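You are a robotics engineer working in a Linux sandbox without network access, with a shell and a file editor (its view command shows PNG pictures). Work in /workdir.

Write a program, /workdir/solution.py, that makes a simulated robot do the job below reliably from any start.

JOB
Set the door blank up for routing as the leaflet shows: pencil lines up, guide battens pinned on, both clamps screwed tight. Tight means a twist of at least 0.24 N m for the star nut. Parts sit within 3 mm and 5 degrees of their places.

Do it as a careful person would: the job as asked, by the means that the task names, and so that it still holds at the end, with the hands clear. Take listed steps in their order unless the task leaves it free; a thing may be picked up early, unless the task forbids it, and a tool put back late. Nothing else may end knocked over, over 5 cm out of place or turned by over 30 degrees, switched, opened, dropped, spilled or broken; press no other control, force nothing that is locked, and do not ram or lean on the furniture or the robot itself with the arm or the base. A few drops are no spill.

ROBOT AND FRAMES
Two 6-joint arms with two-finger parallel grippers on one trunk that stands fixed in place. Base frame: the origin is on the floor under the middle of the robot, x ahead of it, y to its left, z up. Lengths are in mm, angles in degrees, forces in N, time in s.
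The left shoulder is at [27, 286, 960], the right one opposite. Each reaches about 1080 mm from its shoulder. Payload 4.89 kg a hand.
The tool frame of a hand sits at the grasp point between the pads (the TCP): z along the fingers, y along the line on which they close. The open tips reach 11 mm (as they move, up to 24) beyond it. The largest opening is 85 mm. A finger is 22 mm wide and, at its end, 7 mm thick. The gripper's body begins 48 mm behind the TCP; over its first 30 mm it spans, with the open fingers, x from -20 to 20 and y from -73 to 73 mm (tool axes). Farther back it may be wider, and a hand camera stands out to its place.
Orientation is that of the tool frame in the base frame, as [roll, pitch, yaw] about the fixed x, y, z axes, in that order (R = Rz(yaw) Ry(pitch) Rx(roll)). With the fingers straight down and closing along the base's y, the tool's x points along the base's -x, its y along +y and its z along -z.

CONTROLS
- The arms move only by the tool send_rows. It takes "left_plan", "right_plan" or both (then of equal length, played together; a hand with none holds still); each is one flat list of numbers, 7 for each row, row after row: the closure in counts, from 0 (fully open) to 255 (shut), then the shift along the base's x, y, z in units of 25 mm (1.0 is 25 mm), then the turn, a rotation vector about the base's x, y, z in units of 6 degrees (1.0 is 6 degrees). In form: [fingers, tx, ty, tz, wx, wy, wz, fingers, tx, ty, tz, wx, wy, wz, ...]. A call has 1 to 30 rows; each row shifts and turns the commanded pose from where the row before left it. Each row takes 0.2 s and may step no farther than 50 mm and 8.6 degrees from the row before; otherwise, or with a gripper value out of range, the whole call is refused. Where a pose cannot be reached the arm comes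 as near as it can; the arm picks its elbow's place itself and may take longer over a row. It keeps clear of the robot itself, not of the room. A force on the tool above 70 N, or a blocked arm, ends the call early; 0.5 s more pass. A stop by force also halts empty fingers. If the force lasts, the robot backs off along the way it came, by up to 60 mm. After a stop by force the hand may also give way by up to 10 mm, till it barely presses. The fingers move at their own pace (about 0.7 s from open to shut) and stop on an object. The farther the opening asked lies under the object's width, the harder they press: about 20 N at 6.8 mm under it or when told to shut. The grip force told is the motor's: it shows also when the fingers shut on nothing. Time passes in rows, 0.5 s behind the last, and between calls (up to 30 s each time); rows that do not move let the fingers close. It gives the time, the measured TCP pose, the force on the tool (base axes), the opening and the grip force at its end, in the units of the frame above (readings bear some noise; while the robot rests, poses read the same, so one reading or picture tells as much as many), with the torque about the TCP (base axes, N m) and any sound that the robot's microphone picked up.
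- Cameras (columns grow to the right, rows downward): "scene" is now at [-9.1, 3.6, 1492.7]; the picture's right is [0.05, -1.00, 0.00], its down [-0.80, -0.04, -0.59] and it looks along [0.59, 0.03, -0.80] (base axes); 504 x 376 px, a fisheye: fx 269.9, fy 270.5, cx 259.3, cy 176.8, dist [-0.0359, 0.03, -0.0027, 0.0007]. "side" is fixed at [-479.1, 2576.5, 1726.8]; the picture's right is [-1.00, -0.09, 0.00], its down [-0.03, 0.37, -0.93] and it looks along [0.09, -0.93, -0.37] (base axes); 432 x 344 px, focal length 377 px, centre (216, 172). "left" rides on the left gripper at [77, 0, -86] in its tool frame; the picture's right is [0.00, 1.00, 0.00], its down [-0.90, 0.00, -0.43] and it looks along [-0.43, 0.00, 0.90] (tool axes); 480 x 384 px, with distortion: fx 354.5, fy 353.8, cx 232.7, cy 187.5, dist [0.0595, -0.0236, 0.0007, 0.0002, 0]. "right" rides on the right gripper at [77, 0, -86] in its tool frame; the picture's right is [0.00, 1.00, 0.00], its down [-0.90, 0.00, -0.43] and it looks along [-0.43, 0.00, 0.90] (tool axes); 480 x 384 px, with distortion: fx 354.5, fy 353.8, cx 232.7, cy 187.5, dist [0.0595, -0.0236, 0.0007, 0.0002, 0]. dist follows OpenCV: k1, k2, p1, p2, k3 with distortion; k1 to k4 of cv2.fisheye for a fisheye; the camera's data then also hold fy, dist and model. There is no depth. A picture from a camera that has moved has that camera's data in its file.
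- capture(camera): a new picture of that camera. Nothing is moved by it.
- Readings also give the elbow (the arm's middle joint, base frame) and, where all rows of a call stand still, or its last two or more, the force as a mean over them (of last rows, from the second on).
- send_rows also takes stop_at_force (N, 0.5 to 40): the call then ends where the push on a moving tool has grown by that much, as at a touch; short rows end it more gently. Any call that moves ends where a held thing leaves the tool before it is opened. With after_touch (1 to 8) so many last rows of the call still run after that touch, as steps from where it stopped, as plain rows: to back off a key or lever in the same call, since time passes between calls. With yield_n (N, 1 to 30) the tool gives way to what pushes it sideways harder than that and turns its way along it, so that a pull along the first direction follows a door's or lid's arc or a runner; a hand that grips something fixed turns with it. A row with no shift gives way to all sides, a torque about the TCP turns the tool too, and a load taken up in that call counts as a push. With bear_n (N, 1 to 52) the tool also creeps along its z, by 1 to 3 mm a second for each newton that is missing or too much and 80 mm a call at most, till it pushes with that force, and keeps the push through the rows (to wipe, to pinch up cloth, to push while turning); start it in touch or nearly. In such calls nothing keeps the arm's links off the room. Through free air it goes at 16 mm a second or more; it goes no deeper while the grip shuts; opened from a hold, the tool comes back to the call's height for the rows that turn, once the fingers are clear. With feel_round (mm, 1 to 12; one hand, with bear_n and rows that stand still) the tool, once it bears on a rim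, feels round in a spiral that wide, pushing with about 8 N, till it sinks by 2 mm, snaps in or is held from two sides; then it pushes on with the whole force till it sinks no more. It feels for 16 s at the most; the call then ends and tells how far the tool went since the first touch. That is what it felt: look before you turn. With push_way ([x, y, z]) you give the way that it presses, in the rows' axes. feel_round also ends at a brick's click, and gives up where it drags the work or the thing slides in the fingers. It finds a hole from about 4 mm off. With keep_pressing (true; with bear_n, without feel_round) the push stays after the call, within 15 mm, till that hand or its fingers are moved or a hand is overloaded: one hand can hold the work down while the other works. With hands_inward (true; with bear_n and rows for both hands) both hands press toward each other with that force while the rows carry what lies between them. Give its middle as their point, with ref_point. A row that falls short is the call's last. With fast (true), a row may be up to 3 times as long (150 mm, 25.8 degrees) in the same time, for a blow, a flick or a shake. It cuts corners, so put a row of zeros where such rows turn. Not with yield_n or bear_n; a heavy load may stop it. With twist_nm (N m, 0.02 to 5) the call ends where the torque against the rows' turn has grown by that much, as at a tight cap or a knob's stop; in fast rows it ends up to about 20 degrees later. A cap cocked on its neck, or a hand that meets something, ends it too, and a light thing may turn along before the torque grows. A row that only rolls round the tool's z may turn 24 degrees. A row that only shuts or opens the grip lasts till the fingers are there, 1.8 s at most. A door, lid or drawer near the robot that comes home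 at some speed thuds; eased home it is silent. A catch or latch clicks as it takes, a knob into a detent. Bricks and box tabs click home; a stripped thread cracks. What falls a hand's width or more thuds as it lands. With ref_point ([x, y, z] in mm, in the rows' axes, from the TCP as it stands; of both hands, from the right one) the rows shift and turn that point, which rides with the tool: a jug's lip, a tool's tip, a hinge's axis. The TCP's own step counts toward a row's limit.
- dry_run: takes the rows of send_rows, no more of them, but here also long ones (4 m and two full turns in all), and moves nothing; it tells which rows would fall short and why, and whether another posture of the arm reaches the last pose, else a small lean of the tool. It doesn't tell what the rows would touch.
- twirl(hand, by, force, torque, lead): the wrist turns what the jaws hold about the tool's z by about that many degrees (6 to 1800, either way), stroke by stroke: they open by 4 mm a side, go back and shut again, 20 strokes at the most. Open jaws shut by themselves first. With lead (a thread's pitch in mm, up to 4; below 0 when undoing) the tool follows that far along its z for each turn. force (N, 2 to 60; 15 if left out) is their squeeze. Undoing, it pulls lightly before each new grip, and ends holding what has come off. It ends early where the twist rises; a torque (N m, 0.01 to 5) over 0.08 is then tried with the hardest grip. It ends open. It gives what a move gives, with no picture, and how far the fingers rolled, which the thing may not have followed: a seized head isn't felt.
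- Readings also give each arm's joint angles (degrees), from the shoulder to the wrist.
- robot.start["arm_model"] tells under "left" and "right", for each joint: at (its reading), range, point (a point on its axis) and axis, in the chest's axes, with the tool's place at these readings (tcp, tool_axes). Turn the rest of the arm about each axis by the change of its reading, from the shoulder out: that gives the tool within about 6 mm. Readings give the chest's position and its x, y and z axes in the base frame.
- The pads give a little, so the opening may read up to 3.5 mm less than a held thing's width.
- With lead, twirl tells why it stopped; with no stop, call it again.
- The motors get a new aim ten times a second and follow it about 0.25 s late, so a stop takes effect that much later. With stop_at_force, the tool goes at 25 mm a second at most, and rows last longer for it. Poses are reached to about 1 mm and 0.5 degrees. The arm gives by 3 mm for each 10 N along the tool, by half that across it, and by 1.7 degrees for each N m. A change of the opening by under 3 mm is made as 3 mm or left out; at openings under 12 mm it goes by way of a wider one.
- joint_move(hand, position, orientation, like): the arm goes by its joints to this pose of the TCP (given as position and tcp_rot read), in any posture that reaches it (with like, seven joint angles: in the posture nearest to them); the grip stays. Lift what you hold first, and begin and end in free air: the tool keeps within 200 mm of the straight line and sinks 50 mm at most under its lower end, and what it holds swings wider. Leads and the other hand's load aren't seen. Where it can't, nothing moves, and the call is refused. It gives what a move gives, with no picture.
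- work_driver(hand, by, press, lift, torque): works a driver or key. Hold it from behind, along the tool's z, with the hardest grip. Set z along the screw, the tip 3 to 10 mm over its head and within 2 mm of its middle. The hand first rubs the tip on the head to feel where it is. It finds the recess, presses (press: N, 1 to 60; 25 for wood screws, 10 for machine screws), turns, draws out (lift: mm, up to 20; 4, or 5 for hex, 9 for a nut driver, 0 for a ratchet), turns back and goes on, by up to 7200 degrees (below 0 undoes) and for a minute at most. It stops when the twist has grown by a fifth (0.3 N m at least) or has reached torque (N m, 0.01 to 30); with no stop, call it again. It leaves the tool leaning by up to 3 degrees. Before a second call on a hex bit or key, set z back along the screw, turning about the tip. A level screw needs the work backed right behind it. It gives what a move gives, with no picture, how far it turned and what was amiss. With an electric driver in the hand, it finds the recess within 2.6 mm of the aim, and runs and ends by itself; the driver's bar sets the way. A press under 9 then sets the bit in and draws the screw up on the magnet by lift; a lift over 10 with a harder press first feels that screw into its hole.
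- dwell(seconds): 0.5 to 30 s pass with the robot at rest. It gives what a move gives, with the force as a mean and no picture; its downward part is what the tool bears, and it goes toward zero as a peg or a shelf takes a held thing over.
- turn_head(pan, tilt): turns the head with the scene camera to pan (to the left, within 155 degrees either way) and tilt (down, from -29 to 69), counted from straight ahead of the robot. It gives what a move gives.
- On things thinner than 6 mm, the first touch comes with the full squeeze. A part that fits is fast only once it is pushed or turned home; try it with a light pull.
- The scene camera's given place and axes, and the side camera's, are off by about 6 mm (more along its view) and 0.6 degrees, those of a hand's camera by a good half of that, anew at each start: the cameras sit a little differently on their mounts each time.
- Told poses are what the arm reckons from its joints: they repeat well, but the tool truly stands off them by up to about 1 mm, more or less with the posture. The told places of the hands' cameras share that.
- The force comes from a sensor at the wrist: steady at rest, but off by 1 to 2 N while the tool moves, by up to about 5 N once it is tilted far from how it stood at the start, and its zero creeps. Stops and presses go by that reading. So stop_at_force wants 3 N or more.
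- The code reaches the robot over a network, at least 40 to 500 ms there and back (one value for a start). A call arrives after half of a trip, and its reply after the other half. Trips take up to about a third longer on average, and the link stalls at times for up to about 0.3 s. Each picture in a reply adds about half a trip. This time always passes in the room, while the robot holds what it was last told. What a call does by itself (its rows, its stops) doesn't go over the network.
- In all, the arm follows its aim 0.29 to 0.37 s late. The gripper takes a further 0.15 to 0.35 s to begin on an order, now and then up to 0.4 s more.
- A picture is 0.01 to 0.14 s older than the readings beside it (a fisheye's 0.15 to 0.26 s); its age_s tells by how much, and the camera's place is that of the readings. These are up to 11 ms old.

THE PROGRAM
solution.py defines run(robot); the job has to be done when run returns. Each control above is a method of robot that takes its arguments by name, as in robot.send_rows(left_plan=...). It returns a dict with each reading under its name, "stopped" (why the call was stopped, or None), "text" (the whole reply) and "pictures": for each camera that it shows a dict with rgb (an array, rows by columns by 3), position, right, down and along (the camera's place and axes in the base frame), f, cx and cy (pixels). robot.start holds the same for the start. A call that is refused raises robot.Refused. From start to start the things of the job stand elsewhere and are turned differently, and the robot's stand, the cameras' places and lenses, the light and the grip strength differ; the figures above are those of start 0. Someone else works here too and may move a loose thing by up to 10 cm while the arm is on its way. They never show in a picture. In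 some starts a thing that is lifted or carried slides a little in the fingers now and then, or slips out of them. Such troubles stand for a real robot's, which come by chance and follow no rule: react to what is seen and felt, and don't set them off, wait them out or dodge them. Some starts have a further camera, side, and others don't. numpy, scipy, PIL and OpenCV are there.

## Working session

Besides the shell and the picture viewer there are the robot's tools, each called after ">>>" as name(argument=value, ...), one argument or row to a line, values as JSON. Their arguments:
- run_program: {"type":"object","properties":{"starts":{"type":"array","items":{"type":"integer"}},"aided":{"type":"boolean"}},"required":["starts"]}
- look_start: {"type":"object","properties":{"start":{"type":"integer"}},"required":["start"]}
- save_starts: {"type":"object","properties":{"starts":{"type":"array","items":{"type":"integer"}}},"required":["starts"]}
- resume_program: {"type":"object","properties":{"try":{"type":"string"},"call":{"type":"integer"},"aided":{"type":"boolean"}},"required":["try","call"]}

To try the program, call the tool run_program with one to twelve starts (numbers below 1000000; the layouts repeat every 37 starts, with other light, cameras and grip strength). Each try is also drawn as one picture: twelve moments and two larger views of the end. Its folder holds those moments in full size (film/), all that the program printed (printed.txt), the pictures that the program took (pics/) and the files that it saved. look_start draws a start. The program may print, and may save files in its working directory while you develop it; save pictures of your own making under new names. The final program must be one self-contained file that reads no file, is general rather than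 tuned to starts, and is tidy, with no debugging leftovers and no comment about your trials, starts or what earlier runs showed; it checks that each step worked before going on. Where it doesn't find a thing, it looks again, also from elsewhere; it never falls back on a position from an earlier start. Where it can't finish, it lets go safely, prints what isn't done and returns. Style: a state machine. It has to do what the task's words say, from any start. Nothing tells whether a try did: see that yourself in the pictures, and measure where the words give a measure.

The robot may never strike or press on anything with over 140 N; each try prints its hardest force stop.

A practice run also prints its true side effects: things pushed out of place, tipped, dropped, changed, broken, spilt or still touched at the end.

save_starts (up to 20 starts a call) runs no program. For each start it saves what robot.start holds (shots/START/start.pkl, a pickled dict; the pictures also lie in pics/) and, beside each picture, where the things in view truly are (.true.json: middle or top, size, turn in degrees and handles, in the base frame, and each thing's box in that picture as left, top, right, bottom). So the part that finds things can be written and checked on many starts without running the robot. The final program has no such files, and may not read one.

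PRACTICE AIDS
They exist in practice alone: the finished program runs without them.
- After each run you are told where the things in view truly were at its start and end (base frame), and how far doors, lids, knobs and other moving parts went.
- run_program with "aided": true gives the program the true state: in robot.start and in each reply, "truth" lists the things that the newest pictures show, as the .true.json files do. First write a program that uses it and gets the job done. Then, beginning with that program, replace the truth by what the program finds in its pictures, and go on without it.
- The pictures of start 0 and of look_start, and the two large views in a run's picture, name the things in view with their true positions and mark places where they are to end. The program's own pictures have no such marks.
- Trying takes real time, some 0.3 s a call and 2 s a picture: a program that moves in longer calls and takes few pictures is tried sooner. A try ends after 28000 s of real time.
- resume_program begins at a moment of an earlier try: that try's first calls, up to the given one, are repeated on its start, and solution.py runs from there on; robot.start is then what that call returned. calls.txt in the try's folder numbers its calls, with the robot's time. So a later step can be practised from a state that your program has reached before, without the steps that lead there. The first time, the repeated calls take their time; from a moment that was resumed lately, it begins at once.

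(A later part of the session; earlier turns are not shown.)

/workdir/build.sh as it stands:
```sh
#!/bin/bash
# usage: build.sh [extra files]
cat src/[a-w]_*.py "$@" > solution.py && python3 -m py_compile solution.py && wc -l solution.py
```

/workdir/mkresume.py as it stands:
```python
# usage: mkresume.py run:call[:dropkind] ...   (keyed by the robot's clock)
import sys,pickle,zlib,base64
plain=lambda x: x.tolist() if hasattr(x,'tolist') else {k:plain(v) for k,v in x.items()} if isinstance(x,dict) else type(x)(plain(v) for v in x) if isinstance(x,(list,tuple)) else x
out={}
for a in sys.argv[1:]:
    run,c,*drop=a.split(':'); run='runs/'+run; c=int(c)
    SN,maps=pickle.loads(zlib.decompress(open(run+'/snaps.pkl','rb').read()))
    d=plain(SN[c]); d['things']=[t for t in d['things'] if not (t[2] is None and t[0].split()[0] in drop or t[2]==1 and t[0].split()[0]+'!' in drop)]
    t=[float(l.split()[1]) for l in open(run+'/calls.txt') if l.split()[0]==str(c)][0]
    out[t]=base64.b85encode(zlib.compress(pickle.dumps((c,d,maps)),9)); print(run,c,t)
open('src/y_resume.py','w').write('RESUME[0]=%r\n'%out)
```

```bash
cd /workdir && cat src/g_plan.py
```

```text
# ---------------------------------------------------------------- choosing grips

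HOVER = 42.0
ROOM_COST = {8: 0.0, 4: 0.3, 2: 1.5, 1: 4.0, 0: np.inf}

# The way into a seat, as (shift toward the jig's middle, height) of the part; the last is where it is let go.
WAYS_IN = {STRIP: ((2.5, 48), (2.5, 14), (0, 14), (0, 0)),
           DOOR: ((0, 29), (0, 0)),
           LONG: ((2.5, 17), (2.5, 0.5), (-1.4, 0.5)),
           SHORT: ((-2.0, 14), (-2.0, 6), (0.5, 6), (0.5, 0)),
           PIN: ((0, 31), (0, 11)),
           BAR: ((0, 34), (0, 0)),
           NUT: ((0, 22), (0, 10))}


class Grip:
    """A way to hold a thing, given by the point between the fingertips as the thing lies.

    A direct grip serves to seat the part or, where it has fallen over, to right it."""

    def __init__(self, kind, x, y, low, angles, width, cost, direct, slack=((18, 0), (11, 0.3), (6, 1.5)), roll=0):
        yaw, tilt, skew = angles
        self.slack = ((8, 0.3),) if skew else slack
        rise = 11 * abs(np.sin(np.radians(tilt))) + (width / 2 + 11.5) * abs(np.sin(np.radians(skew)))
        tool = hand_pose((x, y, low + rise), yaw, tilt, skew)
        self.pose = flat(0, 0, 0, roll) * kind.lying.inv() * tool.moved(-tip_reach(width) * tool.R[:, 2])
        self.width, self.direct = width, direct
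        self.cost, self.family = cost + abs(skew) * 0.4, self


class Shove:
    """A way to push a lying thing along with the shut fingertips, from behind a point of one of its faces.

    Its cover tells how far the fingertips reach past that point on the poorer side."""

    GAP = 4.5
    width, slack = 0, ((0, 0),)

    def __init__(self, kind, point, inward, steer, aside, yaw, tilt, skew):
        way, across, _ = turn("z", inward + steer).T
        tool = hand_pose(aside * across, inward + steer + yaw, tilt, skew) * Pose((0, 0, -tip_reach(0)))
        skin = tool(hand_skin(0)[0])
        lift = max(point[2] - skin[np.abs(skin @ across) < 3.6, 2].min(initial=99), 0.8 - skin[:, 2].min())
        depth = kind.size[2] - lift - skin[:, 2]
        self.cover = min((skin[depth > 2.2] @ across * side).max(initial=-99) for side in SIGNS)
        lead = (skin[depth > 0] @ way).max(initial=-99) + self.GAP + abs(steer) / 10
        self.pose = kind.lying.inv() * tool.moved((*point[:2], lift) - lead * way)
        self.way, self.steer = kind.lying.R.T @ way, steer
        self.swing = kind.lying.inv() * flat(*point, steer) * flat(*point).inv() * kind.lying
        self.cost = (tilt / 35) ** 2 + abs(skew) / 12 + abs(aside) / 3 + (steer / 12) ** 2 + max(0.0, 1 - self.cover)
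        self.family = (kind, inward)


TILTS = [(tilt, (tilt / 18) ** 2) for tilt in (0, 8, 15, 22, 30, 38, 45, -8, -15, -22, -30, -40)]


def pin_grips():
    """By the head from behind, which seats it; else across, end to end, by the head's two faces, or standing."""
    found = [Grip(PIN, 7 - 11 * np.cos(np.radians(tilt)), 0, 0.3, (0, tilt, 0), 14, abs(tilt + 45) / 10, True)
             for tilt in (-45, -38, -52)]
    found += [Grip(PIN, x, 0, 1.5, (yaw, tilt, 0), 14 if x > -10 else 6, cost + extra, False)
              for x, extra in ((7, 0), (12, 1), (2, 1), (16, 1.8), (-2, 1.8), (-14, 2), (-20, 2.5), (-26, 3.5))
              for yaw in (0, 180) for tilt, cost in TILTS if abs(tilt) < 25]
    endwise = [(-6, y, 1.8, 0, 40, 3 + y / 4) for y in (0, 4)] + [(7, 14.6, 1.8, 0, 14, 6)]
    endwise += [(7, y, 9.7 - 0.44 * skew, skew, 14, cost + y / 4) for y in (0, 4, 7, 9)
                for skew, cost in ((0, 5), (6, 1), (12, -1))]
    found += [Grip(PIN, x, side * y, low, (way * 90, 0, way * skew), width, cost + extra, False, roll=roll)
              for x, y, low, skew, width, extra in endwise for side in SIGNS for way in SIGNS
              for roll, cost in TILTS if abs(roll) < 35]
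    return found + [Grip(PIN, x, 0, low, (yaw, tilt * np.cos(np.radians(yaw)), 0), 14, 2 + x / 5, False)
                    for x, low in ((3, -4), (6, -4), (3, 0), (6, 0)) for yaw in (0, 180) for tilt in (-65, -85)]


def slat_grips(kind):
    """Across a strip, batten or bar, anywhere along it."""
    length, width, height = kind.size
    least, most = {LONG: 38, SHORT: 5}.get(kind, 0), length / 2 + (3 if kind.period == 180 else -30)
    offsets = [offset for offset in least + 12 * np.arange(-15, 15) if abs(offset) < most]
    return [Grip(kind, -offset, 0, max(1.8, height - 23), (yaw, tilt, skew), width, cost + (offset / (length / 4)) ** 2,
                 kind in ORDER and skew == 0 and -25 < tilt < 35 and least <= offset < min(least + 38, length / 2 - 12))
            for offset in offsets for yaw in range(0, kind.period, 180) for tilt, cost in TILTS for skew in (0, 7, -7, 13, -13)]


def righting_grips(kind):
    """Grips that leave the wrist enough swing to turn a fallen part back."""
    length, width, height = kind.size
    if kind.proper is NUT:
        return [Grip(kind, -8, 0, 1.0, (0, -62, 0), 34.8, 0, True)]
    if height > width:
        return [Grip(kind, x * length, 0, height - 11, (yaw, tilt, 0), width, cost + 4 * abs(x), True)
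                for x in (0, 0.15, -0.15) for yaw in (0, 180) for tilt, cost in TILTS if abs(tilt) < 20]
    return [Grip(kind, length / 2 - 38, 0, 1.8, (0, -50, 0), width, 0, True)]


@lru_cache(maxsize=None)
def grips(kind):
    """All grips for a kind, the best first."""
    if kind is DOOR:
        found = [Grip(kind, 0, 0, 2.0, (90, tilt, 0), 28, cost, True, ((14.5, 0),)) for tilt, cost in TILTS if abs(tilt) < 25]
    elif kind.proper is NUT:
        found = [Grip(kind, 0, 0, max(2.0, 7 - abs(tilt) / 5) if kind is NUT else 1.5, (0, tilt, 0), 34.8, cost,
                      kind is NUT and tilt == 0) for tilt, cost in TILTS]
    else:
        found = pin_grips() if kind is PIN else slat_grips(kind)
    return sorted(found + ([] if kind in ORDER else righting_grips(kind)), key=lambda grip: grip.cost)


@lru_cache(maxsize=None)
def shoves(kind):
    """All shoves for a kind, the best first. A pin rolls sideways, so it is pushed on its head's top or hooked under it."""
    length, width, _ = kind.size
    if kind is PIN:
        faces = [((14, 0, z), 180, steer) for z in (1.5, 6) for steer in (0, 12, -12)]
        faces += [((0, 0, 9.7), 0, steer) for steer in (0, 12, -12)]
    else:
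        faces = [((-length / 2, 0, 1.4), 0, 0), ((0, -width / 2, 1.4), 90, 0)]
    stances = [(yaw, sign * tilt, 0) for yaw, sign in ((0, 1), (180, -1)) for tilt in (0, -15, -30, -45)]
    stances += [(sign * 90, tilt, sign * skew) for sign in SIGNS for tilt in (0, 4, -4, 8, -8, 15, -15, 30, -30, 45, -45)
                for skew in (0, 14, -20, 22, 30, -32, 38, -38)]
    found = [Shove(kind, np.array(point), inward, steer, aside, *angles) for point, inward, steer in faces
             for aside in (0, 3, -3, 6, -6, 8, -8, 9.5, -9.5, 11, -11, 13, -13) for angles in stances]
    return sorted((shove for shove in found if shove.cover > (-2.5 if kind is PIN else 1)), key=lambda shove: shove.cost)


def variants(kind, pose):
    """The poses that look the same."""
    round_thing = kind is PIN and pose.lean < 50 or kind is NUT and pose.lean > 20
    return [pose * flat(0, 0, 0, yaw) for yaw in range(0, 360, 20 if round_thing else kind.period)]


def hold_cost(relief, hand, tool, grip, hover=HOVER):
    """How tight the tool pose is for the open hand (infinite if it won't do), and the best opening for it."""
    if not (relief.reaches(hand, tool) and relief.reaches(hand, tool.raised(hover))):
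        return np.inf, None
    reach, roll, _ = posture(hand, tool)
    strain = max(0.0, 12 - reach) / 12 + (roll / 200) ** 2 + max(0.0, 130 - tool.lean) / 5
    return min((strain + cost + ROOM_COST[relief.room(tool, grip.width + slack)], grip.width + slack)
               for slack, cost in grip.slack)


class Move:
    """One thing taken by one hand to its seat or, with no seat, carried or pushed to a free place on the table."""

    def __init__(self, cost, hand, thing, source, grip, opening):
        self.cost, self.hand, self.thing, self.grip = cost, hand, thing, grip
        self.opening = self.release = opening
        self.twist = thing.pose.inv() * source
        self.target = self.seat = self.distance = self.way = None
        self.placed = False

    @property
    def source(self):
        return self.thing.pose * self.twist

    @property
    def tool(self):
        return self.source * self.grip.pose

    def shoved(self, distance):
        """The shift of a shove that goes so far, and the thing's pose after it."""
        shift = distance * unit(self.source.R @ self.grip.way * [1, 1, 0])
        return shift, (self.source * self.grip.swing).moved(shift)


def picks(relief, thing, options, leeway=1.0):
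    """Ways to get at the thing with these grips, from the best to those that cost so much more."""
    found, bound = [], np.inf
    for grip in options:
        if grip.cost > bound:
            break
        for hand, source in itertools.product(HANDS, variants(thing.kind, thing.pose)):
            cost, opening = hold_cost(relief, hand, source * grip.pose, grip)
            cost += grip.cost + 1.5 * relief.bench.failed_grips[grip.family]
            if np.isfinite(cost):
                found.append(Move(cost, hand, thing, source, grip, opening))
                bound = min(bound, cost + leeway)
    return sorted((move for move in found if move.cost <= bound), key=lambda move: move.cost)


def seating_move(relief, thing, seat):
    """The best way to take the thing straight to its seat; the target is given in the jig's frame."""
    kind, jig, targets, moves = thing.kind, relief.bench.jig, variants(thing.kind, seat), []
    top, low = WAYS_IN[kind][0][1], WAYS_IN[kind][-1][1]
    for move in picks(relief, thing, [grip for grip in grips(kind) if grip.direct], np.inf):
        if moves and move.cost > min(other.cost for other in moves):
            break
        tools = [(jig * target).raised(low) * move.grip.pose for target in targets]
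        ends = [(*hold_cost(relief, move.hand, tool, move.grip, top - low + 10), target)
                for tool, target in zip(tools, targets)]
        cost, move.release, move.target = min(ends, key=lambda end: end[0])
        move.cost, move.seat = move.cost + cost, seat
        moves += [move] * bool(np.isfinite(cost))
    return min(moves, key=lambda move: move.cost, default=None)


def free_places(relief, kind, near):
    """Poses on the open table with room round the thing, those along its front and near a pose first."""
    bench = relief.bench
    skin = box_skin(*zip(kind.skin.min(0) - 12, kind.skin.max(0) + 12), 12.0)
    middle = (bench.front + bench.jig.p[0] - JIG.size[0] / 2) / 2
    spots = itertools.product((0, 20, -20, 90, 160, 230), bench.jig.p[1] + np.arange(-400, 401, 40),
                              range(0, max(kind.period, 180), 45))
    for dx, y, yaw in sorted(spots, key=lambda s: abs(s[0] - 5) * 3 + abs(s[1] - near.p[1]) + 30 * (s[2] % 90 > 0)):
        pose = flat(middle + dx, y, bench.table, yaw) * kind.lying
        footprint = pose(skin) * [1, 1, 0] + UP * (bench.table + 1)
        if footprint[:, 0].min() > bench.front + 10 and relief.gap(footprint, 8) > 0:
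            yield pose


def righting_way(bench, kind, place, grip):
    """Tool poses that set a fallen part down on a place, turned far enough to come to lie better.

    An upturned batten goes end over end: its far end trails on the table while it swings between the pads."""
    length, width, height = kind.size
    if kind.proper is NUT or height > width:
        goal = resting(bench, place * kind.righted * grip.pose, grip)
        return [goal.raised(20), goal]
    way = []
    for angle in range(20, 91, 10):
        sin, cos = np.sin(np.radians(angle)), np.cos(np.radians(angle))
        pivot = (length / 2 + (90 - angle) / 4 - (length - 30) * sin, 0, (length - 30) * cos + 14 * sin)
        way.append(place * hand_pose(pivot, 0, np.interp(angle, (45, 90), (60, 25))) * Pose((0, 0, 9 - tip_reach(width))))
    return [way[0].raised(15)] + way[1:]


def righting_move(relief, thing):
    """A way to turn a part that has fallen over and to lay it on a free place."""
    kind, plans = thing.kind, []
    starts = picks(relief, thing, [grip for grip in grips(kind) if grip.direct and thing.pose.lean < 8], 2.0)[:6]
    for rank, place in enumerate(itertools.islice(free_places(relief, kind.proper, thing.pose), 24 if starts else 0)):
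        for move, target in itertools.product(starts, variants(kind.proper, place)):
            way = righting_way(relief.bench, kind, target, move.grip)
            cost, release = hold_cost(relief, move.hand, way[-1], move.grip)
            if all(relief.reaches(move.hand, tool, 8.0) and relief.room(tool, move.grip.width) > 2 for tool in way):
                plans.append((move.cost + cost + 0.05 * rank, move, target, way, release))
    cost, move, *plan = min(plans, key=lambda plan: plan[0], default=(np.inf, None))
    if not np.isfinite(cost):
        return None
    move.cost, (move.target, move.way, move.release) = cost, plan
    return move


def direct_move(relief, thing, seat):
    return seating_move(relief, thing, seat) if thing.kind in ORDER else righting_move(relief, thing)


def staging_move(relief, thing, seat):
    """A way to lay the thing down where a direct grip can be had."""
    kind, bench, plans = thing.kind, relief.bench, []
    starts = picks(relief, thing, grips(kind))[:4]
    for place in itertools.islice(free_places(relief, kind, thing.pose), 150 if starts else 0):
        options = [(move.cost + hold_cost(relief, move.hand, resting(bench, target * move.grip.pose, move.grip), move.grip)[0],
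                    move, target)
                   for move in starts for target in variants(kind, place)]
        cost, move, target = min(options, key=lambda option: option[0])
        onward = np.isfinite(cost) and direct_move(relief, Thing(kind, place), seat)
        if onward:
            plans.append((cost + onward.cost + 0.05 * len(plans), move, target))
        if len(plans) == 8:
            break
    if not plans:
        return None
    cost, move, move.target = min(plans, key=lambda plan: plan[0])
    move.cost = cost + 2
    return move


def resting(bench, tool, grip):
    """The tool's pose, raised if the fingers would stand in the table."""
    return tool.raised(max(0.0, bench.table + 0.6 - tool(hand_skin(round(grip.width))[0])[:, 2].min()))


def shoving_move(relief, thing):
    """A way to push the thing to where the fingers get round it, else a good way from where it lies."""
    kind, groups, plans = thing.kind, defaultdict(list), []
    if kind is PIN:
        core = np.vstack([SHANK[5:], box_skin((-4, 4), (-4, 4), (1, 13), 4.0)])
    else:
        core = box_skin(*np.outer(kind.size[:2] / 2 - (3, 9), SIGNS), (2, 2), 6.0)
    for move in picks(relief, thing, shoves(kind), np.inf):
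        groups[tuple(move.shoved(100)[0].round())].append(move)
    for able in groups.values():
        for distance in range(10, 181, 10):
            shift, pose = able[0].shoved(distance)
            able = [m for m in able[:30] if np.isfinite(hold_cost(relief, m.hand, m.tool.moved(shift), m.grip)[0])]
            if not able or relief.gap(pose(core), 1) < 0 or pose(core)[:, 0].min() < relief.bench.front + 20:
                break
            onward = distance % 20 == 0 and picks(relief, Thing(kind, pose), grips(kind), 0.0)
            outlook = onward[0].cost if onward else 30 - min(distance, 60) / 6
            plans.append((able[0].cost + outlook + distance / 80, able[0], distance))
            if onward and onward[0].cost < 0.7:
                break
    if not plans:
        return None
    cost, move, move.distance = min(plans, key=lambda plan: plan[0])
    move.cost = cost + 5
    return move


def best_move(bench, things, seat, aside=False):
    """The best move toward filling the seat with one of these things, or toward setting one aside."""
    reliefs = [(Relief(bench.without(thing)), thing) for thing in things]
    moves = [] if aside else [direct_move(*pair, seat) for pair in reliefs]
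    if all(move is None or move.cost > 6 for move in moves):
        moves += [staging_move(*pair, seat) for pair in reliefs]
    if all(move is None or move.cost > 7 for move in moves):
        moves += [shoving_move(*pair) for pair in reliefs]
    return min(filter(None, moves), key=lambda move: move.cost, default=None)
```

```bash
cd /workdir && cat src/e_bench.py; cat src/x_exp.py; cat t26.py
```

```text
# ---------------------------------------------------------------- what is known of the bench

MAP_CORNER, MAP_SIZE = np.array([350.0, -850.0]), (1000, 1700)
MARGINS = (8, 4, 2, 1)
LEAFLET_BERTH = 20


class Bench:
    """The table, the jig and the things on them, as far as they have been seen."""

    def __init__(self, table, wall):
        self.table, self.wall, self.front = table, wall, None
        self.jig = None
        self.things = []
        self.failed_grips = Counter()
        self.clutter = np.zeros(MAP_SIZE, np.float32)
        self.backdrop = np.zeros(MAP_SIZE, bool)

    def loose(self, kind=None):
        return [t for t in self.things if t.seat is None and kind in (None, t.kind.proper)]

    def missing(self, kind):
        return kind.count - sum(t.kind.proper is kind for t in self.things)

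    def without(self, thing):
        rest = copy.copy(self)
        rest.things = [t for t in self.things if t is not thing]
        return rest

    def models(self):
        return [(JIG.shape, self.jig)] + [t.model for t in self.things]

    def on_table(self, points, inset=-15):
        """Which points lie over the table, and not behind the foot of the leaflet."""
        cells = map_cells(points)
        behind = self.backdrop[cells[..., 0], cells[..., 1]]
        return (points[..., 0] > self.front + inset) & (points[..., 1] > self.wall) & ~behind

    def fills(self, points):
        """Which of the points lie in the table or in something known."""
        inside = points[..., 2] < self.table
        for shape, pose in self.models():
            local = pose.local(points)
            for low, high in shape.boxes:
                inside |= ((low < local) & (local < high)).all(-1)
        return inside

    def screens(self, thing, tool):
        """Whether other things hide most of this one from the camera of a hand."""
        points, eye = thing.pose(thing.kind.patch), tool(MOUNT.p)
        return np.any([shape.hides(pose, points, eye) for shape, pose in self.without(thing).models()], 0).mean() > 0.6

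    def over(self, kind, seat):
        """The parts in or over a seat, besides those that are seated below it, the highest first."""
        place, later = self.jig * seat, ORDER[ORDER.index(kind) + 1:]
        parts = [t for t in self.things if t.kind.proper in (later if t.seat else ORDER)
                 and (np.abs(place.local(t.pose(t.kind.skin))[:, :2]) < np.abs(kind.skin[:, :2]).max(0) + 2).all(1).any()]
        return sorted(parts, key=lambda t: -t.pose(t.kind.skin)[:, 2].mean() - ORDER.index(t.kind.proper))


def map_cells(points):
    return np.clip((points[..., :2] - MAP_CORNER).round().astype(int), 0, np.array(MAP_SIZE) - 1)


class Relief:
    """The bench as a map of heights in 1 mm cells, widened by each of the margins; tells what a hand would meet.

    The widest margin is the one for travelling; it is wider still round the leaflet, which topples easily."""

    def __init__(self, bench):
        self.bench = bench
        heights = bench.clutter.copy()
        hulls = [pose(hull) for shape, pose in bench.models() for hull in shape.hulls()] if bench.jig else []
        for hull in sorted(hulls, key=lambda h: h[:, 2].max()):
            cells = cv2.convexHull(((hull[:, :2] - MAP_CORNER)[:, ::-1] * 16).round().astype(np.int32))
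            cv2.fillConvexPoly(heights, cells, float(hull[:, 2].max() - bench.table), shift=4)
        heights = np.maximum(heights, bench.clutter)
        self.layers = {}
        for margin in range(1, MARGINS[0] + 1):
            heights = cv2.dilate(heights, cv2.getStructuringElement(cv2.MORPH_CROSS if margin % 2 else cv2.MORPH_RECT, (3, 3)))
            if margin in MARGINS:
                self.layers[margin] = heights
        berth = cv2.dilate(bench.clutter * bench.backdrop, np.ones((2 * LEAFLET_BERTH + 1,) * 2, np.uint8))
        self.layers[MARGINS[0]] = np.maximum(heights, berth)

    def gaps(self, points, margin):
        """The heights of the points over whatever stands within the margin of them."""
        cells = map_cells(points)
        return points[:, 2] - self.layers[margin][cells[:, 0], cells[:, 1]] - self.bench.table

    def gap(self, points, margin):
        return -np.inf if points[:, 1].min() < self.bench.wall + margin + 4 else self.gaps(points, margin).min()

    def reaches(self, hand, tool, spare=2.0):
        """Whether the arm gets there with its links clear of the wall and the bench."""
        reach, roll, joints = posture(hand, tool)
        if reach < spare or abs(roll) > ROLL_LIMIT or joints[:, 1].min() < self.bench.wall + LINK_RADIUS + spare - 2:
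            return False
        around = np.array([(0, 0, -1), (0.7, 0, -0.7), (-0.7, 0, -0.7), (0, 0.7, -0.7), (0, -0.7, -0.7)]) * (LINK_RADIUS - 12)
        return self.gap((joints[:, None] + around).reshape(-1, 3), 4) > 3 + min(spare, 2)

    def room(self, tool, opening):
        """The widest margin that the hand keeps from everything round it, or 0."""
        fingers, body = (tool(points) for points in hand_skin(round(opening)))
        for margin in MARGINS:
            if self.gap(fingers, margin) > 0.4 and self.gap(body, max(margin, 2)) > 3:
                return margin
        return 0

    def passable(self, hand, way, skin):
        """Whether the hand and its load, given as points in the tool's frame, go freely along the waypoints."""
        for start, goal in zip(way, way[1:]):
            upright = norm(goal.p[:2] - start.p[:2]) < 0.5 and np.abs(goal.R - start.R).max() < 0.01
            if not all(self.reaches(hand, tool, -1.0) and (upright or self.gap(tool(skin), 8) > 8)
                       for tool in sweep(hand, start, goal, 15.0)):
                return False
        return True

    def exits(self, hand, end, height, skin):
        """Free ways from a pose up to a height over the table and aside, each with how far aside it leads."""
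        top = end.raised(max(0.0, self.bench.table + height - end(skin)[:, 2].min()))
        rise = next((p for p in (top, end.raised((top.p[2] - end.p[2]) / 2)) if posture(hand, p)[0] > 0), end)
        home = unit((SHOULDERS[hand] - end.p) * [1, 1, 0])
        pulls = [(0, 0, 0), (0, 50, 0), (-70, 0, 0), (-60, 50, 0), (0, 120, 0), 130 * home, (-140, 120, 0), 240 * home]
        for pull in np.array(pulls):
            way = [end, rise, drawn_in(hand, top.moved(pull))]
            if self.passable(hand, way, skin):
                yield norm(pull), way

    def route(self, hand, start, goal, skin):
        """Waypoints of a free way: straight, else over the things between, else round by the table's front."""
        if self.passable(hand, [start, goal], skin):
            return [start, goal]
        for count, height in itertools.product((1, 3, 8), (35, 60, 90, 125, 170, 230)):
            pairs = itertools.product(*(itertools.islice(self.exits(hand, end, height, skin), count) for end in (start, goal)))
            for (_, out), (_, back) in sorted(pairs, key=lambda pair: pair[0][0] + pair[1][0]):
                if self.passable(hand, [out[-1], back[-1]], skin):
                    return without_repeats(out + back[::-1])
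        return None

    def low_rows(self, hand, way, skin):
        """Rows along the way, lowered to pass just over what stands under them, so that a load has not far to fall."""
        rows = way[:1] + rows_along(hand, way, 32.0)
        heights, loads = np.array([tool.p[2] for tool in rows]), np.array([tool(skin) for tool in rows])
        along = np.r_[0, norm(np.diff(loads[..., :2], axis=0)).max(1).clip(0, 30).cumsum()]
        spare = np.minimum([self.gap(load, 8) - 12 for load in loads], loads[..., 2].min(1) - self.bench.table - 36).clip(0)
        spare[[0, -1]] = 0
        needed = (heights - spare - (np.abs(along[:, None] - along) - 30).clip(0)).max(1)
        low = without_repeats([tool.at_height(z) for tool, z in zip(rows, np.minimum(heights, needed))])
        return (low if self.passable(hand, low, skin) else rows)[1:]


def drawn_in(hand, tool):
    """The pose, moved toward the shoulder as far as it takes to be within easy reach."""
    inward = unit((SHOULDERS[hand] - tool.p) * [1, 1, 0])
    for _ in range(20):
        if posture(hand, tool)[0] > 8:
            break
        tool = tool.moved(8 * inward)
    return tool


def vantages(hand, relief, target, distance, yaw=0.0, yaws=(0, 25, -25, 50, -50, 90, -90)):
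    """Tool poses that show the target clear of the fingers, the most upright and least turned first."""
    options = []
    for swing, tilt, skew in itertools.product(yaws, range(-20, 41, 10), (0, 12, -12, 24, -24, 36, -36)):
        tool = hand_pose((0, 0, 0), yaw + swing, tilt, skew)
        camera = tool * MOUNT
        sight = camera.R @ unit(np.array([0, -0.12, 1.0]))
        slant = np.degrees(np.arccos(-sight[2]))
        options.append((slant + abs(swing) / 6 + abs(skew) / 10, tool.moved(target - distance * sight - camera.p)))
    for _, tool in sorted(options, key=lambda option: option[0]):
        if relief.reaches(hand, tool, 8.0) and relief.gap(tool(ANY_OPENING), 8) > 12:
            yield tool


import pickle,time,traceback
Pose.__repr__=lambda self:"(%.1f, %.1f, %.1f; yaw %.2f, lean %.2f)" % (*self.p, self.yaw, self.lean)
Thing.__repr__=lambda self:"%s at %s" % (self.kind.name, self.pose)
Arm.force=property(lambda self:np.array(self.reply[self.hand + "_contact_force"], float))
SHOTS=[]; CALLS=[0]; LOG=[]
np.set_printoptions(precision=2,suppress=True,linewidth=170)
def _dev_look(self,tag=''):
    r=self.robot.capture(camera=self.hand); p=dict(r['pictures'][self.hand]); v=View(p,self)
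    p.update(tag=tag or STATE[0],cam=self.hand,tcp=(self.pose.p,self.pose.R),opening=self.opening,truth=r.get('truth'),mount=(self.mount.p,self.mount.R),job=snapshot(JOB[0])); del p['rgb']
    SHOTS.append(p); v.index=len(SHOTS)-1; v.truth=r.get('truth'); note('#%d'%v.index)
    return v
Arm.look=_dev_look
STATE=['']; JOB=[None]; SNAPS={}
KINDS={k.name+'*'*i:p for k in ORDER+(BLOCK,REST) for i,p in enumerate(k.postures)}; KNAME={p:n for n,p in KINDS.items()}
pk=lambda p: None if p is None else (p.p,p.R)
def snapshot(j):
    b=j.bench
    return dict(table=b.table,wall=b.wall,front=b.front,jig=pk(b.jig),jigs={h:pk(p) for h,p in j.jigs.items()},mounts={h:pk(a.mount) for h,a in j.arms.items()},held=pk(j.held),
      things=[(KNAME[t.kind],pk(t.pose),None if t.seat is None else t.kind.seats.index(t.seat)) for t in b.things],kind=j.move and KNAME[j.move.thing.kind])
def restore(j,d,maps):
    b=j.bench; b.table,b.wall,b.front,b.jig=d['table'],d['wall'],d['front'],Pose(*d['jig']); j.jigs={h:Pose(*p) for h,p in d['jigs'].items()}
    for h,a in j.arms.items(): a.mount=Pose(*d['mounts'][h])
    b.things=[]
    for n,p,s in d['things']:
        t=Thing(KINDS[n],Pose(*p)); t.seat=None if s is None else t.kind.seats[s]; b.things.append(t)
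    b.clutter,b.backdrop=maps[0].astype(np.float32),maps[1]
def note(*a):
    if len(a)==1 and hasattr(Job,str(a[0])):
        STATE[0]=a[0]
        if a[0]=='choose': SNAPS[CALLS[0]]=snapshot(JOB[0])
        LOG.append('\n[%s@%d]'%(a[0],CALLS[0]) if a[0]=='choose' else '[%s]'%a[0]); return
    LOG.append(' '.join('%.2f'%x if isinstance(x,float) else str(x) for x in a)+';')
def off(a,b): return '%s%s'%((a.p-b.p).round(1),to_rotvec(a.R@b.R.T).round(2))
class Counted:
    def __init__(s,r): s._r=r
    def __getattr__(s,n):
        f=getattr(s._r,n)
        if n in('start','Refused'): return f
        def g(**k):
            CALLS[0]+=1; r=f(**k); st=r.get('stopped') or ''
            if st and 'stop_at_force' not in k and n!='twirl' or '70' in st: note('STOPPED@%d'%CALLS[0],st[:130])
            return r
        return g
_init=Job.__init__
def _dev_init(self,robot): _init(self,robot); JOB[0]=self
Job.__init__=_dev_init
RESUME=[None]; SEATED=[None]; MORE=[1]
_choose=Job.choose
def choose(self):
    if SEATED[0] is not None and sum(t.seat is not None for t in self.bench.things)>=SEATED[0]+MORE[0]: return self.park
    return _choose(self)
Job.choose=choose
_jrun=Job.run
def _dev_run(self,state):
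    if RESUME[0] is None: return _jrun(self,state)
    import zlib,base64
    call,d,maps=pickle.loads(zlib.decompress(base64.b85decode(RESUME[0][min(RESUME[0],key=lambda t:abs(t-self.robot.start['clock']))]))); restore(self,d,maps); CALLS[0]=call
    r=self.robot.dwell(seconds=0.5)
    for a in self.arms.values(): a.reply=r; a.asked=a.opening
    self.arm=max(self.arms.values(),key=lambda a:norm(a.pose.p-PARKED[a.hand].p))
    SEATED[0]=sum(t.seat is not None for t in self.bench.things)
    _jrun(self,self.choose)
Job.run=_dev_run
_run=run
def run(robot):
    t0=time.time()
    try: _run(Counted(robot))
    except Exception: print(traceback.format_exc()[-900:])
    finally:
        b=JOB[0].bench; import zlib
        pickle.dump(SHOTS,open('shots.pkl','wb')); open('snaps.pkl','wb').write(zlib.compress(pickle.dumps((SNAPS,(b.clutter.astype(np.int16),b.backdrop)))))
        import re
        text=re.sub(r'\[ +','[',re.sub(r' +',' ',' '.join(LOG))); open('log.txt','w').write(text)
        print('seated',sum(t.seat is not None for t in b.things),'calls',CALLS[0],'real %.0f'%(time.time()-t0),[l[8:60] for l in LOG if l.startswith('SETBACK')][:8],'caught',sum(l.startswith('CAUGHT') for l in LOG))
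exec(open('dev.py').read())
import sys,time
def plan_all(b):
    log=[]
    for k in ORDER:
        for seat in k.seats:
            for n in range(4):
                if not b.loose(k): break
                m=best_move(b,b.loose(k),seat)
                if m is None: log.append('FAIL %s %s'%(k.name,[(t.pose.p.round()[:2],round(t.pose.yaw)) for t in b.loose(k)])); b.things.remove(b.loose(k)[0]); break
                st=stance(m.tool).round(); 
                if m.seat is None or m.cost>4: log.append('%s%s:%s c%.1f t%d s%d o%d'%('>%d/%d/%d'%(m.grip.family[1],m.grip.steer,m.distance) if m.distance else '~' if m.seat is None else '',k.name.split()[-1 if k not in(LONG,SHORT,DOOR) else 0],m.hand[0],m.cost,st[1],st[2],m.opening))
                if m.seat is None: m.thing.pose=m.target or m.shoved(m.distance)[1]; continue
                if k is DOOR: b.things.append(Thing(REST,m.thing.pose.at_height(740)))
                m.thing.pose=b.jig*m.target; m.thing.seat=seat; break
    return log
if __name__=='__main__':
  ims=[]
  for R in sorted(glob.glob('runs/014_*'),key=lambda r:int(r.split('start')[1])):
    b=load_bench(R,call=min(pickle.loads(zlib.decompress(open(R+'/snaps.pkl','rb').read()))[0])); t0=time.time()
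    im=mapimg(b); cv2.putText(im,R.split('start')[1],(5,25),0,.8,(255,255,255),2); ims.append(cv2.resize(im,None,fx=.7,fy=.7,interpolation=cv2.INTER_AREA))
    log=plan_all(b); print(R,'%.0fs'%(time.time()-t0),' | '.join(log),flush=True)
  grid(ims,'v/a.png',3)
```

```bash
cd /workdir && python3 mkresume.py 033_start208:295 && ./build.sh src/x_exp.py src/y_resume.py && cat src/a_core.py src/b_arm.py
```

```text
runs/033_start208 295 641.5
2235 solution.py
"""Sets a door blank up for routing, in the leaflet's order: backing strips, door blank, long battens, short battens,
guide pins, clamp bars and star nuts.

The hand cameras survey the table; the jig and the parts are found by fitting models to the pictures' edges. A state
machine (class Job) then takes one part at a time, seats it by sight and touch and looks whether it sits right. A part
that is hard to get at, has been moved or has fallen is looked for, pushed clear or righted, and taken again.

Lengths are in mm and angles in degrees.
"""
import copy
import itertools
from collections import Counter, defaultdict
from functools import cached_property, lru_cache

import cv2
import numpy as np
from scipy.spatial.transform import Rotation

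# ---------------------------------------------------------------- geometry

HANDS = ("left", "right")
UP = np.array([0.0, 0.0, 1.0])


def turn(axis, degrees):
    """Rotation matrix about the x, y or z axis."""
    c, s = np.cos(np.radians(degrees)), np.sin(np.radians(degrees))
    i, j = {"x": (1, 2), "y": (2, 0), "z": (0, 1)}[axis]
    m = np.eye(3)
    m[i, i], m[i, j], m[j, i], m[j, j] = c, -s, s, c
    return m


def from_rotvec(degrees):
    return cv2.Rodrigues(np.radians(np.asarray(degrees, float)))[0]


def to_rotvec(matrix):
    return Rotation.from_matrix(matrix).as_rotvec(degrees=True)


def wrap(degrees, period=360.0):
    return (degrees + period / 2) % period - period / 2


def norm(v):
    return np.linalg.norm(v, axis=-1)


def unit(v):
    return v / norm(v)[..., None]


def cross(a, b):
    return np.array([a[1] * b[2] - a[2] * b[1], a[2] * b[0] - a[0] * b[2], a[0] * b[1] - a[1] * b[0]])


class Pose:
    """A rigid transform: position p (mm) and rotation R."""

    def __init__(self, p=(0, 0, 0), R=None):
        self.p = np.array(p, float)
        self.R = np.eye(3) if R is None else np.array(R, float)

    def __mul__(self, other):
        return Pose(self.p + self.R @ other.p, self.R @ other.R)

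    def __call__(self, points):
        return np.asarray(points, float) @ self.R.T + self.p

    def inv(self):
        return Pose(-self.R.T @ self.p, self.R.T)

    def local(self, points):
        return (np.asarray(points, float) - self.p) @ self.R

    def moved(self, shift):
        return Pose(self.p + shift, self.R)

    def raised(self, height):
        return self.moved(UP * height)

    def at_height(self, z):
        return self.raised(z - self.p[2])

    def nudged(self, change):
        """Shifted (mm) and turned (degrees) in its own axes."""
        return self * Pose(change[:3], from_rotvec(change[3:6]))

    @property
    def yaw(self):
        return float(np.degrees(np.arctan2(self.R[1, 0], self.R[0, 0])))

    @property
    def lean(self):
        return float(np.degrees(np.arccos(np.clip(self.R[2, 2], -1, 1))))


def flat(x, y, z, yaw=0.0):
    return Pose((x, y, z), turn("z", yaw))


def box_skin(xs, ys, zs, spacing):
    """Points on the faces of a box."""
    axes = [np.linspace(a, b, max(2, int(np.ceil(abs(b - a) / spacing)) + 1)) for a, b in (xs, ys, zs)]
    points = np.stack(np.meshgrid(*axes, indexing="ij"), -1).reshape(-1, 3)
    return points[((points == points[0]) | (points == points[-1])).any(1)]


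# ---------------------------------------------------------------- the robot's build

DOWN = np.diag([-1.0, 1.0, -1.0])
MOUNT = Pose((77, 0, -86.4), turn("y", -25.5) @ turn("z", 90))
SHOULDERS = {"left": np.array([60.0, 420.0, 960.0]), "right": np.array([60.0, -420.0, 960.0])}
ROLL_LIMIT = 170.0
LINK_RADIUS = 70.0


def hand_pose(point, yaw=0.0, tilt=0.0, skew=0.0):
    """Fingers down, turned by yaw, leaning away from the camera by tilt and along the closing line by skew."""
    return Pose(point, turn("z", yaw) @ turn("y", -tilt) @ turn("x", skew) @ DOWN)


def stance(tool):
    """Yaw, tilt and skew of a tool pose."""
    return Rotation.from_matrix(tool.R @ DOWN).as_euler("ZYX", degrees=True) * [1, -1, 1]


def tip_reach(opening):
    """How far the fingertips stand beyond the TCP at an opening."""
    return np.sqrt(57.5 ** 2 - (opening / 2 - 5.7) ** 2) - 32.8


def posture(hand, tool):
    """Inverse kinematics: reach to spare (mm), wrist roll (degrees) and the places of the wrist's joints."""
    side = 1.0 if hand == "left" else -1.0
    base, z = SHOULDERS[hand], tool.R[:, 2]
    wrist = tool.p - 242.0 * z
    w = wrist - base
    heading = np.arctan2(w[1], w[0]) + side * np.arcsin(min(1.0, 134.0 / np.hypot(w[0], w[1])))
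    inward = side * np.array([np.sin(heading), -np.cos(heading), 0.0])
    link = side * unit(cross(inward, z))
    knuckle = wrist - 100.0 * link
    fore = knuckle - 127.0 * inward
    roll = np.degrees(np.arctan2(link @ tool.R[:, 1], -link @ tool.R[:, 0]))
    return 817.0 - norm(fore - base), -roll, np.array([fore, knuckle, wrist])


@lru_cache(maxsize=None)
def hand_skin(opening):
    """Points on the fingers and on the rest of the hand, in the tool's frame."""
    tip, y = tip_reach(opening), opening / 2
    finger = np.vstack([box_skin((-11, 11), (y, y + 7.5), (tip - 7, tip), 2.5),
                        box_skin((-11, 11), (y, y + 13.5), (tip - 38, tip - 6), 4.0)])
    links = np.vstack([box_skin((-15, 15), (y, y + 28), (tip - 50, tip - 39), 9.0),
                       box_skin((-17, 17), (y, min(y + 40, 75)), (tip - 70, tip - 50), 12.0),
                       box_skin((-19, 19), (0, 75), (-92, tip - 70), 14.0)])
    body = np.vstack([box_skin((-20, 20), (-25, 25), (-70, -48), 14.0), box_skin((-36, 36), (-36, 36), (-200, -100), 18.0),
                      box_skin((62, 100), (-13, 13), (-114, -82), 13.0), box_skin((-57, -35), (-16, 16), (-120, -80), 14.0)])
    return np.vstack([finger, finger * [1, -1, 1]]), np.vstack([links, links * [1, -1, 1], body])


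ANY_OPENING = np.vstack([part for opening in (0, 28, 56, 85) for part in hand_skin(opening)])


def finger_pieces(opening):
    """Convex pieces that enclose the finger on the tool's +y side."""
    tip, y = tip_reach(opening), opening / 2
    profile = ((0, 11, 0, 7.5), (5, 11, 0, 8), (7, 11, 0, 13.5), (35, 11, 0, 14), (42, 15, 0, 30), (56, 19, -0.4 * y, 38),
               (80, 20, -0.7 * y, 52))
    rims = [[(x, y + side, tip - up) for x in (-half, half) for side in (inner, outer)]
            for up, half, inner, outer in profile]
    return [np.array(a + b) for a, b in zip(rims, rims[1:])]


def sweep(hand, start, goal, step, turn_step=7.5):
    """Poses on the straight way from start to goal, easing in and out, turning the way that the wrist allows."""
    a, b = stance(start), stance(goal)
    change = b - a
    roll_change = posture(hand, goal)[1] - posture(hand, start)[1]
    change[0] = wrap(change[0] - roll_change) + roll_change
    rows = max(norm(goal.p - start.p) / step, np.abs(change).sum() / turn_step)
    weights = np.r_[0.5, np.ones(int(np.ceil(rows - 1))), 0.5] if rows > 0.5 else np.ones(1)
    return [hand_pose(start.p + t * (goal.p - start.p), *(a + t * change)) for t in np.cumsum(weights) / weights.sum()]


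def rows_along(hand, way, step):
    return [tool for start, goal in zip(way, way[1:]) for tool in sweep(hand, start, goal, step)]


def without_repeats(way):
    return way[:1] + [b for a, b in zip(way, way[1:]) if norm(b.p - a.p) > 0.01 or np.abs(b.R - a.R).max() > 1e-4]


class Arm:
    """One arm with its latest readings; turns waypoints into rows."""

    def __init__(self, robot, hand):
        self.robot, self.hand = robot, hand
        self.reply = robot.start
        self.asked = self.opening
        self.mount = MOUNT

    @property
    def pose(self):
        angles = self.reply[self.hand + "_tcp_rot"]
        return Pose(self.reply[self.hand + "_position"], Rotation.from_euler("xyz", angles, degrees=True).as_matrix())

    @property
    def opening(self):
        return self.reply[self.hand + "_gripper_width"]

    def send(self, poses, **options):
        """Plays one row for each pose; tells whether all of them ran and took the arm there."""
        counts = float(np.clip((85.0 - self.asked) * 3.0, 0, 255))
        last = self.pose
        for first in range(0, len(poses), 30):
            plan = []
            for pose in poses[first:first + 30]:
                plan += [counts, *(pose.p - last.p) / 25.0, *to_rotvec(pose.R @ last.R.T) / 6.0]
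                last = pose
            self.reply = self.robot.send_rows(**{self.hand + "_plan": [float(v) for v in plan]}, **options)
            if self.reply["stopped"] or norm(self.pose.p - last.p) > 6 or norm(to_rotvec(self.pose.R @ last.R.T)) > 4:
                return False
        return True

    def go(self, *waypoints, step=40.0, **options):
        return self.send(rows_along(self.hand, (self.pose,) + waypoints, step) + [waypoints[-1]], **options)

    def grip(self, opening):
        self.asked = opening
        self.send([self.pose] * 2)

    def look(self):
        return View(self.robot.capture(camera=self.hand)["pictures"][self.hand], self)
```

>>> resume_program(
  try="033_start208",
  call=295,
)

```text
start 208: the program ran to its end; ended at 758 s after 41 calls; force stops 0; side effects: none; picture: runs/034_start208/film.png
truly, at the start (base frame, mm): door blank middle [899.0, 306.0, 768.0], turned -9.0 degrees; guide pin middle [726.0, 101.0, 747.0], turned -11.0 degrees; guide pin middle [683.0, 235.0, 747.0], turned 76.0 degrees; guide pin middle [620.0, 338.0, 747.0], turned -89.0 degrees; backing strip middle [649.0, 88.0, 749.0], turned -91.0 degrees; long guide batten middle [842.0, -259.0, 748.0], turned -5.0 degrees; short guide batten middle [917.0, -466.0, 748.0], turned -114.0 degrees; clamp bar middle [703.0, -419.0, 746.0], turned 72.0 degrees; backing strip middle [653.0, -225.0, 749.0], turned -88.0 degrees; long guide batten middle [867.0, -360.0, 748.0], turned 2.0 degrees; short guide batten middle [792.0, -523.0, 748.0], turned 175.0 degrees; clamp bar middle [885.0, -574.0, 746.0], turned 148.0 degrees; star nut middle [629.0, -423.0, 750.0], turned 91.0 degrees; star nut middle [717.0, -538.0, 750.0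], turned 127.0 degrees; guide pin block middle [697.0, 339.0, 751.0], turned -81.0 degrees
truly, at the end (base frame, mm): door blank middle [840.0, -40.0, 779.0], turned -90.0 degrees; guide pin middle [766.0, 68.0, 795.0], turned 87.0 degrees; guide pin middle [913.0, 68.0, 795.0], turned -107.0 degrees; guide pin middle [913.0, -148.0, 795.0], turned 88.0 degrees; backing strip middle [897.0, -40.0, 764.0], turned -90.0 degrees; long guide batten middle [766.0, -40.0, 793.0], turned 90.0 degrees; short guide batten middle [840.0, 68.0, 793.0], turned -90.0 degrees; clamp bar middle [703.0, -419.0, 746.0], turned 72.0 degrees; backing strip middle [783.0, -41.0, 764.0], turned -90.0 degrees; long guide batten middle [913.0, -40.0, 793.0], turned 90.0 degrees; short guide batten middle [839.0, -148.0, 793.0], turned -90.0 degrees; clamp bar middle [885.0, -574.0, 746.0], turned 148.0 degrees; star nut middle [629.0, -423.0, 750.0], turned 91.0 degrees; star nut middle [717.0, -538.0, 750.0], turned 127.0 degrees
Not done: 2 x clamp bar
Not done: 2 x star nut
seated 11 calls 336 real 169 [] caught 0
```

```bash
cd /workdir && cat runs/034_start208/log.txt | head -c 3000; echo; ls runs | tail -3
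```

```text
[choose@296] left guide pin at (723.6, 95.2, 747.4; yaw -99.89, lean 90.00) 0 [-9.89 15. 6. ] cost 8.2 None; [approach] #0; #1; guide pin at (725.1, 95.2, 747.5; yaw -101.07, lean 90.00) [0.14 -0.43 -0.03] [-11.07 -0. 6. ] 22; [grasp] at [-0.1 -0. 0.1][0.1 -0.02 -0.23]; width 14.00 [0. 0.3 1.1]; [lay_down] 
[choose@309] left guide pin at (666.1, 80.3, 747.5; yaw -90.00, lean 90.00) 0 [-90. -45. 0.] cost 0.1 (-73.0, 108.0, 46.0; yaw 0.00, lean 0.00); [approach] #2; #3; guide pin at (662.9, 79.6, 747.5; yaw -85.76, lean 90.00) [0.56 0.32 -0.05] [-85.76 -45. 0. ] 32; [grasp] at [0.1 0.5 -0.4][-0.1 0.06 0.13]; width 14.00 [-0.4 1.4 0.8]; [carry] [insert] #4; in hand [-0. -0.1 -0.3][0.18 0.02 -0. ] 0.92; jig [0.3 -0.2 -0.5][0. 0. -0.07] 0.88; 0 True [-0. -0.2 -0.2][0.11 -0.17 0.09] [1. 0. 0.4]; #5; in hand [0.1 -0. 0. ][-0.15 -0.1 0. ] 0.92; miss [0.08 -0.09 -0.22] [0.29 0. -0.14]; [release] [push_home] pushed True [0.29 0.41 -0.79] [0.7 -0.1 6.3]; [check] #6; #7; SIGHT guide pin 0 [-0.3 -0.2 -0.2][-0.11 -0.24 0. ] [0.92 0.92 0.88 0.88 0.57 0.57]; 
[choose@335] [park] [report]
033_start210
033_start211
034_start208
```

```bash
cd /workdir && cat dev.py | head -60; cat t62.py; cat t58.py
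```

```text
import pickle,glob
for _f in sorted(glob.glob('src/[a-g]_*.py')): exec(compile(open(_f).read(),_f,'exec'))
np.set_printoptions(precision=2,suppress=True,linewidth=170)
class FakeArm:
    def __init__(s,p,mount=None): s.pose=Pose(*p['tcp']); s.opening=p.get('opening',85.2); s.mount=mount or MOUNT; s.hand=p['cam']
def mkview(p,mount=None):
    v=View(p,FakeArm(p,mount or (Pose(*p['mount']) if 'mount' in p else None))); v.truth=p.get('truth'); return v
def overlay(v,items,f=3,others=(),mask=False):
    im=cv2.resize(v.rgb.astype(np.uint8)[:,:,::-1],None,fx=f,fy=f,interpolation=cv2.INTER_CUBIC)
    if mask:
        cs,_=cv2.findContours(cv2.resize(v.hidden.astype(np.uint8),None,fx=f,fy=f,interpolation=0),0,2); cv2.drawContours(im,cs,-1,(255,0,255),1)
    for sh,pose in items:
        t=Trace(v,sh,pose,others)
        for u in t.pixels: cv2.circle(im,tuple(((u+.5)*f-.5).round().astype(int)),1,(0,255,0),-1)
    return im[::-1,::-1].copy()
def grid(ims,name,cols):
    H=max(o.shape[0] for o in ims);W=max(o.shape[1] for o in ims)
    ims=[cv2.copyMakeBorder(o,0,H-o.shape[0],0,W-o.shape[1],0) for o in ims]
    while len(ims)%cols: ims.append(ims[0]*0)
    cv2.imwrite(name,np.vstack([np.hstack(ims[i:i+cols]) for i in range(0,len(ims),cols)]))
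def shots(run):
    import os
    S=pickle.load(open(run+'/shots.pkl','rb'))
    if 'rgb' in S[0]: return S
    F=[f for f in sorted(glob.glob(run+'/pics/*.png'),key=lambda f:int(os.path.basename(f).split('_')[0])) if int(os.path.basename(f).split('_')[0])>0 and ('left' in f or 'right' in f)]
    for s,f in zip(S,F[len(F)-len(S):]): s['rgb']=cv2.imread(f)[:,:,::-1].copy()
    return S
NAMES={'door blank':DOOR,'backing strip':STRIP,'long guide batten':LONG,'short guide batten':SHORT,'guide pin':PIN,'clamp bar':BAR,'star nut':NUT,'guide pin block':BLOCK}
def centre(t): return t.pose((0,0,-6)) if t.kind is PIN else t.pose((0,0,t.kind.size[2]/2))
def alltruth(V):
    T=[]
    for v in V:
        for t in (v.truth or []):
            if t['name'] in NAMES and not any(u['name']==t['name'] and norm(np.array(u['centre'])-t['centre'])<4 for u in T): T.append(t)
    return T
def compare(things,T):
    out=[];used=set()
    for t in T:
        c=[(norm(centre(u)-t['centre']),i) for i,u in enumerate(things) if u.kind is NAMES[t['name']]]
        d,i=min(c,default=(99,-1))
        if d>8: out.append('MISS %s %s'%(t['name'],t['centre']))
        else:
            used.add(i)
            if d>1.6: out.append('off %s %s'%(t['name'],(centre(things[i])-t['centre']).round(1)))
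    return out+['EXTRA %s'%u for i,u in enumerate(things) if i not in used]
def mapimg(b):
    h=Relief(b).layers[1]; im=cv2.applyColorMap(np.clip(np.sqrt(h)*15,0,255).astype(np.uint8),cv2.COLORMAP_TURBO); im[:,int(b.wall-MAP_CORNER[1])]=255; im[int(b.front-MAP_CORNER[0])]=255
    return cv2.resize(im[200:950,100:1650][::-1,::-1],None,fx=.5,fy=.5,interpolation=cv2.INTER_AREA)
import zlib
KINDS={k.name+'*'*i:p for k in ORDER+(BLOCK,REST) for i,p in enumerate(k.postures)}
def load_bench(run,d=None,call=None):
    SN,maps=pickle.loads(zlib.decompress(open(run+'/snaps.pkl','rb').read()))
    d=d or SN[call]
    b=Bench(d['table'],d['wall']); b.front=d['front']; b.jig=Pose(*d['jig'])
    for n,p,s in d['things']:
        t=Thing(KINDS[n],Pose(*p)); t.seat=None if s is None else t.kind.seats[s]; b.things.append(t)
    b.clutter,b.backdrop=maps[0].astype(np.float32),maps[1]
    return b
Pose.__repr__=lambda self:"(%.1f, %.1f, %.1f; yaw %.2f, lean %.2f)" % (*self.p, self.yaw, self.lean)
Thing.__repr__=lambda self:"%s at %s" % (self.kind.name, self.pose)
exec(open('dev.py').read())
import sys,time
ims=[]
for R in [r for g in sys.argv[1:] for r in sorted(glob.glob(g))]:
    S=shots(R); SN,maps=pickle.loads(zlib.decompress(open(R+'/snaps.pkl','rb').read()))
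    if not SN: continue
    old=load_bench(R,call=min(SN)); mounts=SN[min(SN)]['mounts']
    idx=[i for i,s in enumerate(S) if s['tag']=='survey'][-14:][:8]
    V=[mkview(S[i],Pose(*mounts[S[i]['cam']])) for i in idx]
    b=Bench(old.table,old.wall); b.front,b.jig=old.front,old.jig; t0=time.time()
    for kinds in (FLAT_KINDS,(PIN,)): find_things(V,b,kinds); map_clutter(V,b)
    d=[(t.kind.name,t.kind.proper.postures.index(t.kind),t.pose.p[:2].round().tolist()) for t in b.things if not any(o.kind is t.kind and norm(o.pose.p-t.pose.p)<3 for o in old.things)]
    print(R,len(old.things),len(b.things),'%.0fs'%(time.time()-t0),d,flush=True)
    im=mapimg(b); cv2.putText(im,R.split('start')[1],(5,25),0,.8,(255,255,255),2); ims.append(cv2.resize(im,None,fx=.55,fy=.55,interpolation=cv2.INTER_AREA))
grid(ims,'v/a.png',4)
exec(open('dev.py').read())
import sys
ims=[]
for R in sorted(glob.glob('runs/033_*'))+sorted(glob.glob('runs/029_*')):
    f=sorted(glob.glob(R+'/film/*.png')); a,z=cv2.imread(f[0]),cv2.imread(f[-1])
    c=np.hstack([a[0:150,250:470],z[0:150,250:470]]); cv2.putText(c,R.split('start')[1],(2,14),0,.5,(0,0,255),2); ims.append(c)
grid(ims,'v/a.png',4)
```

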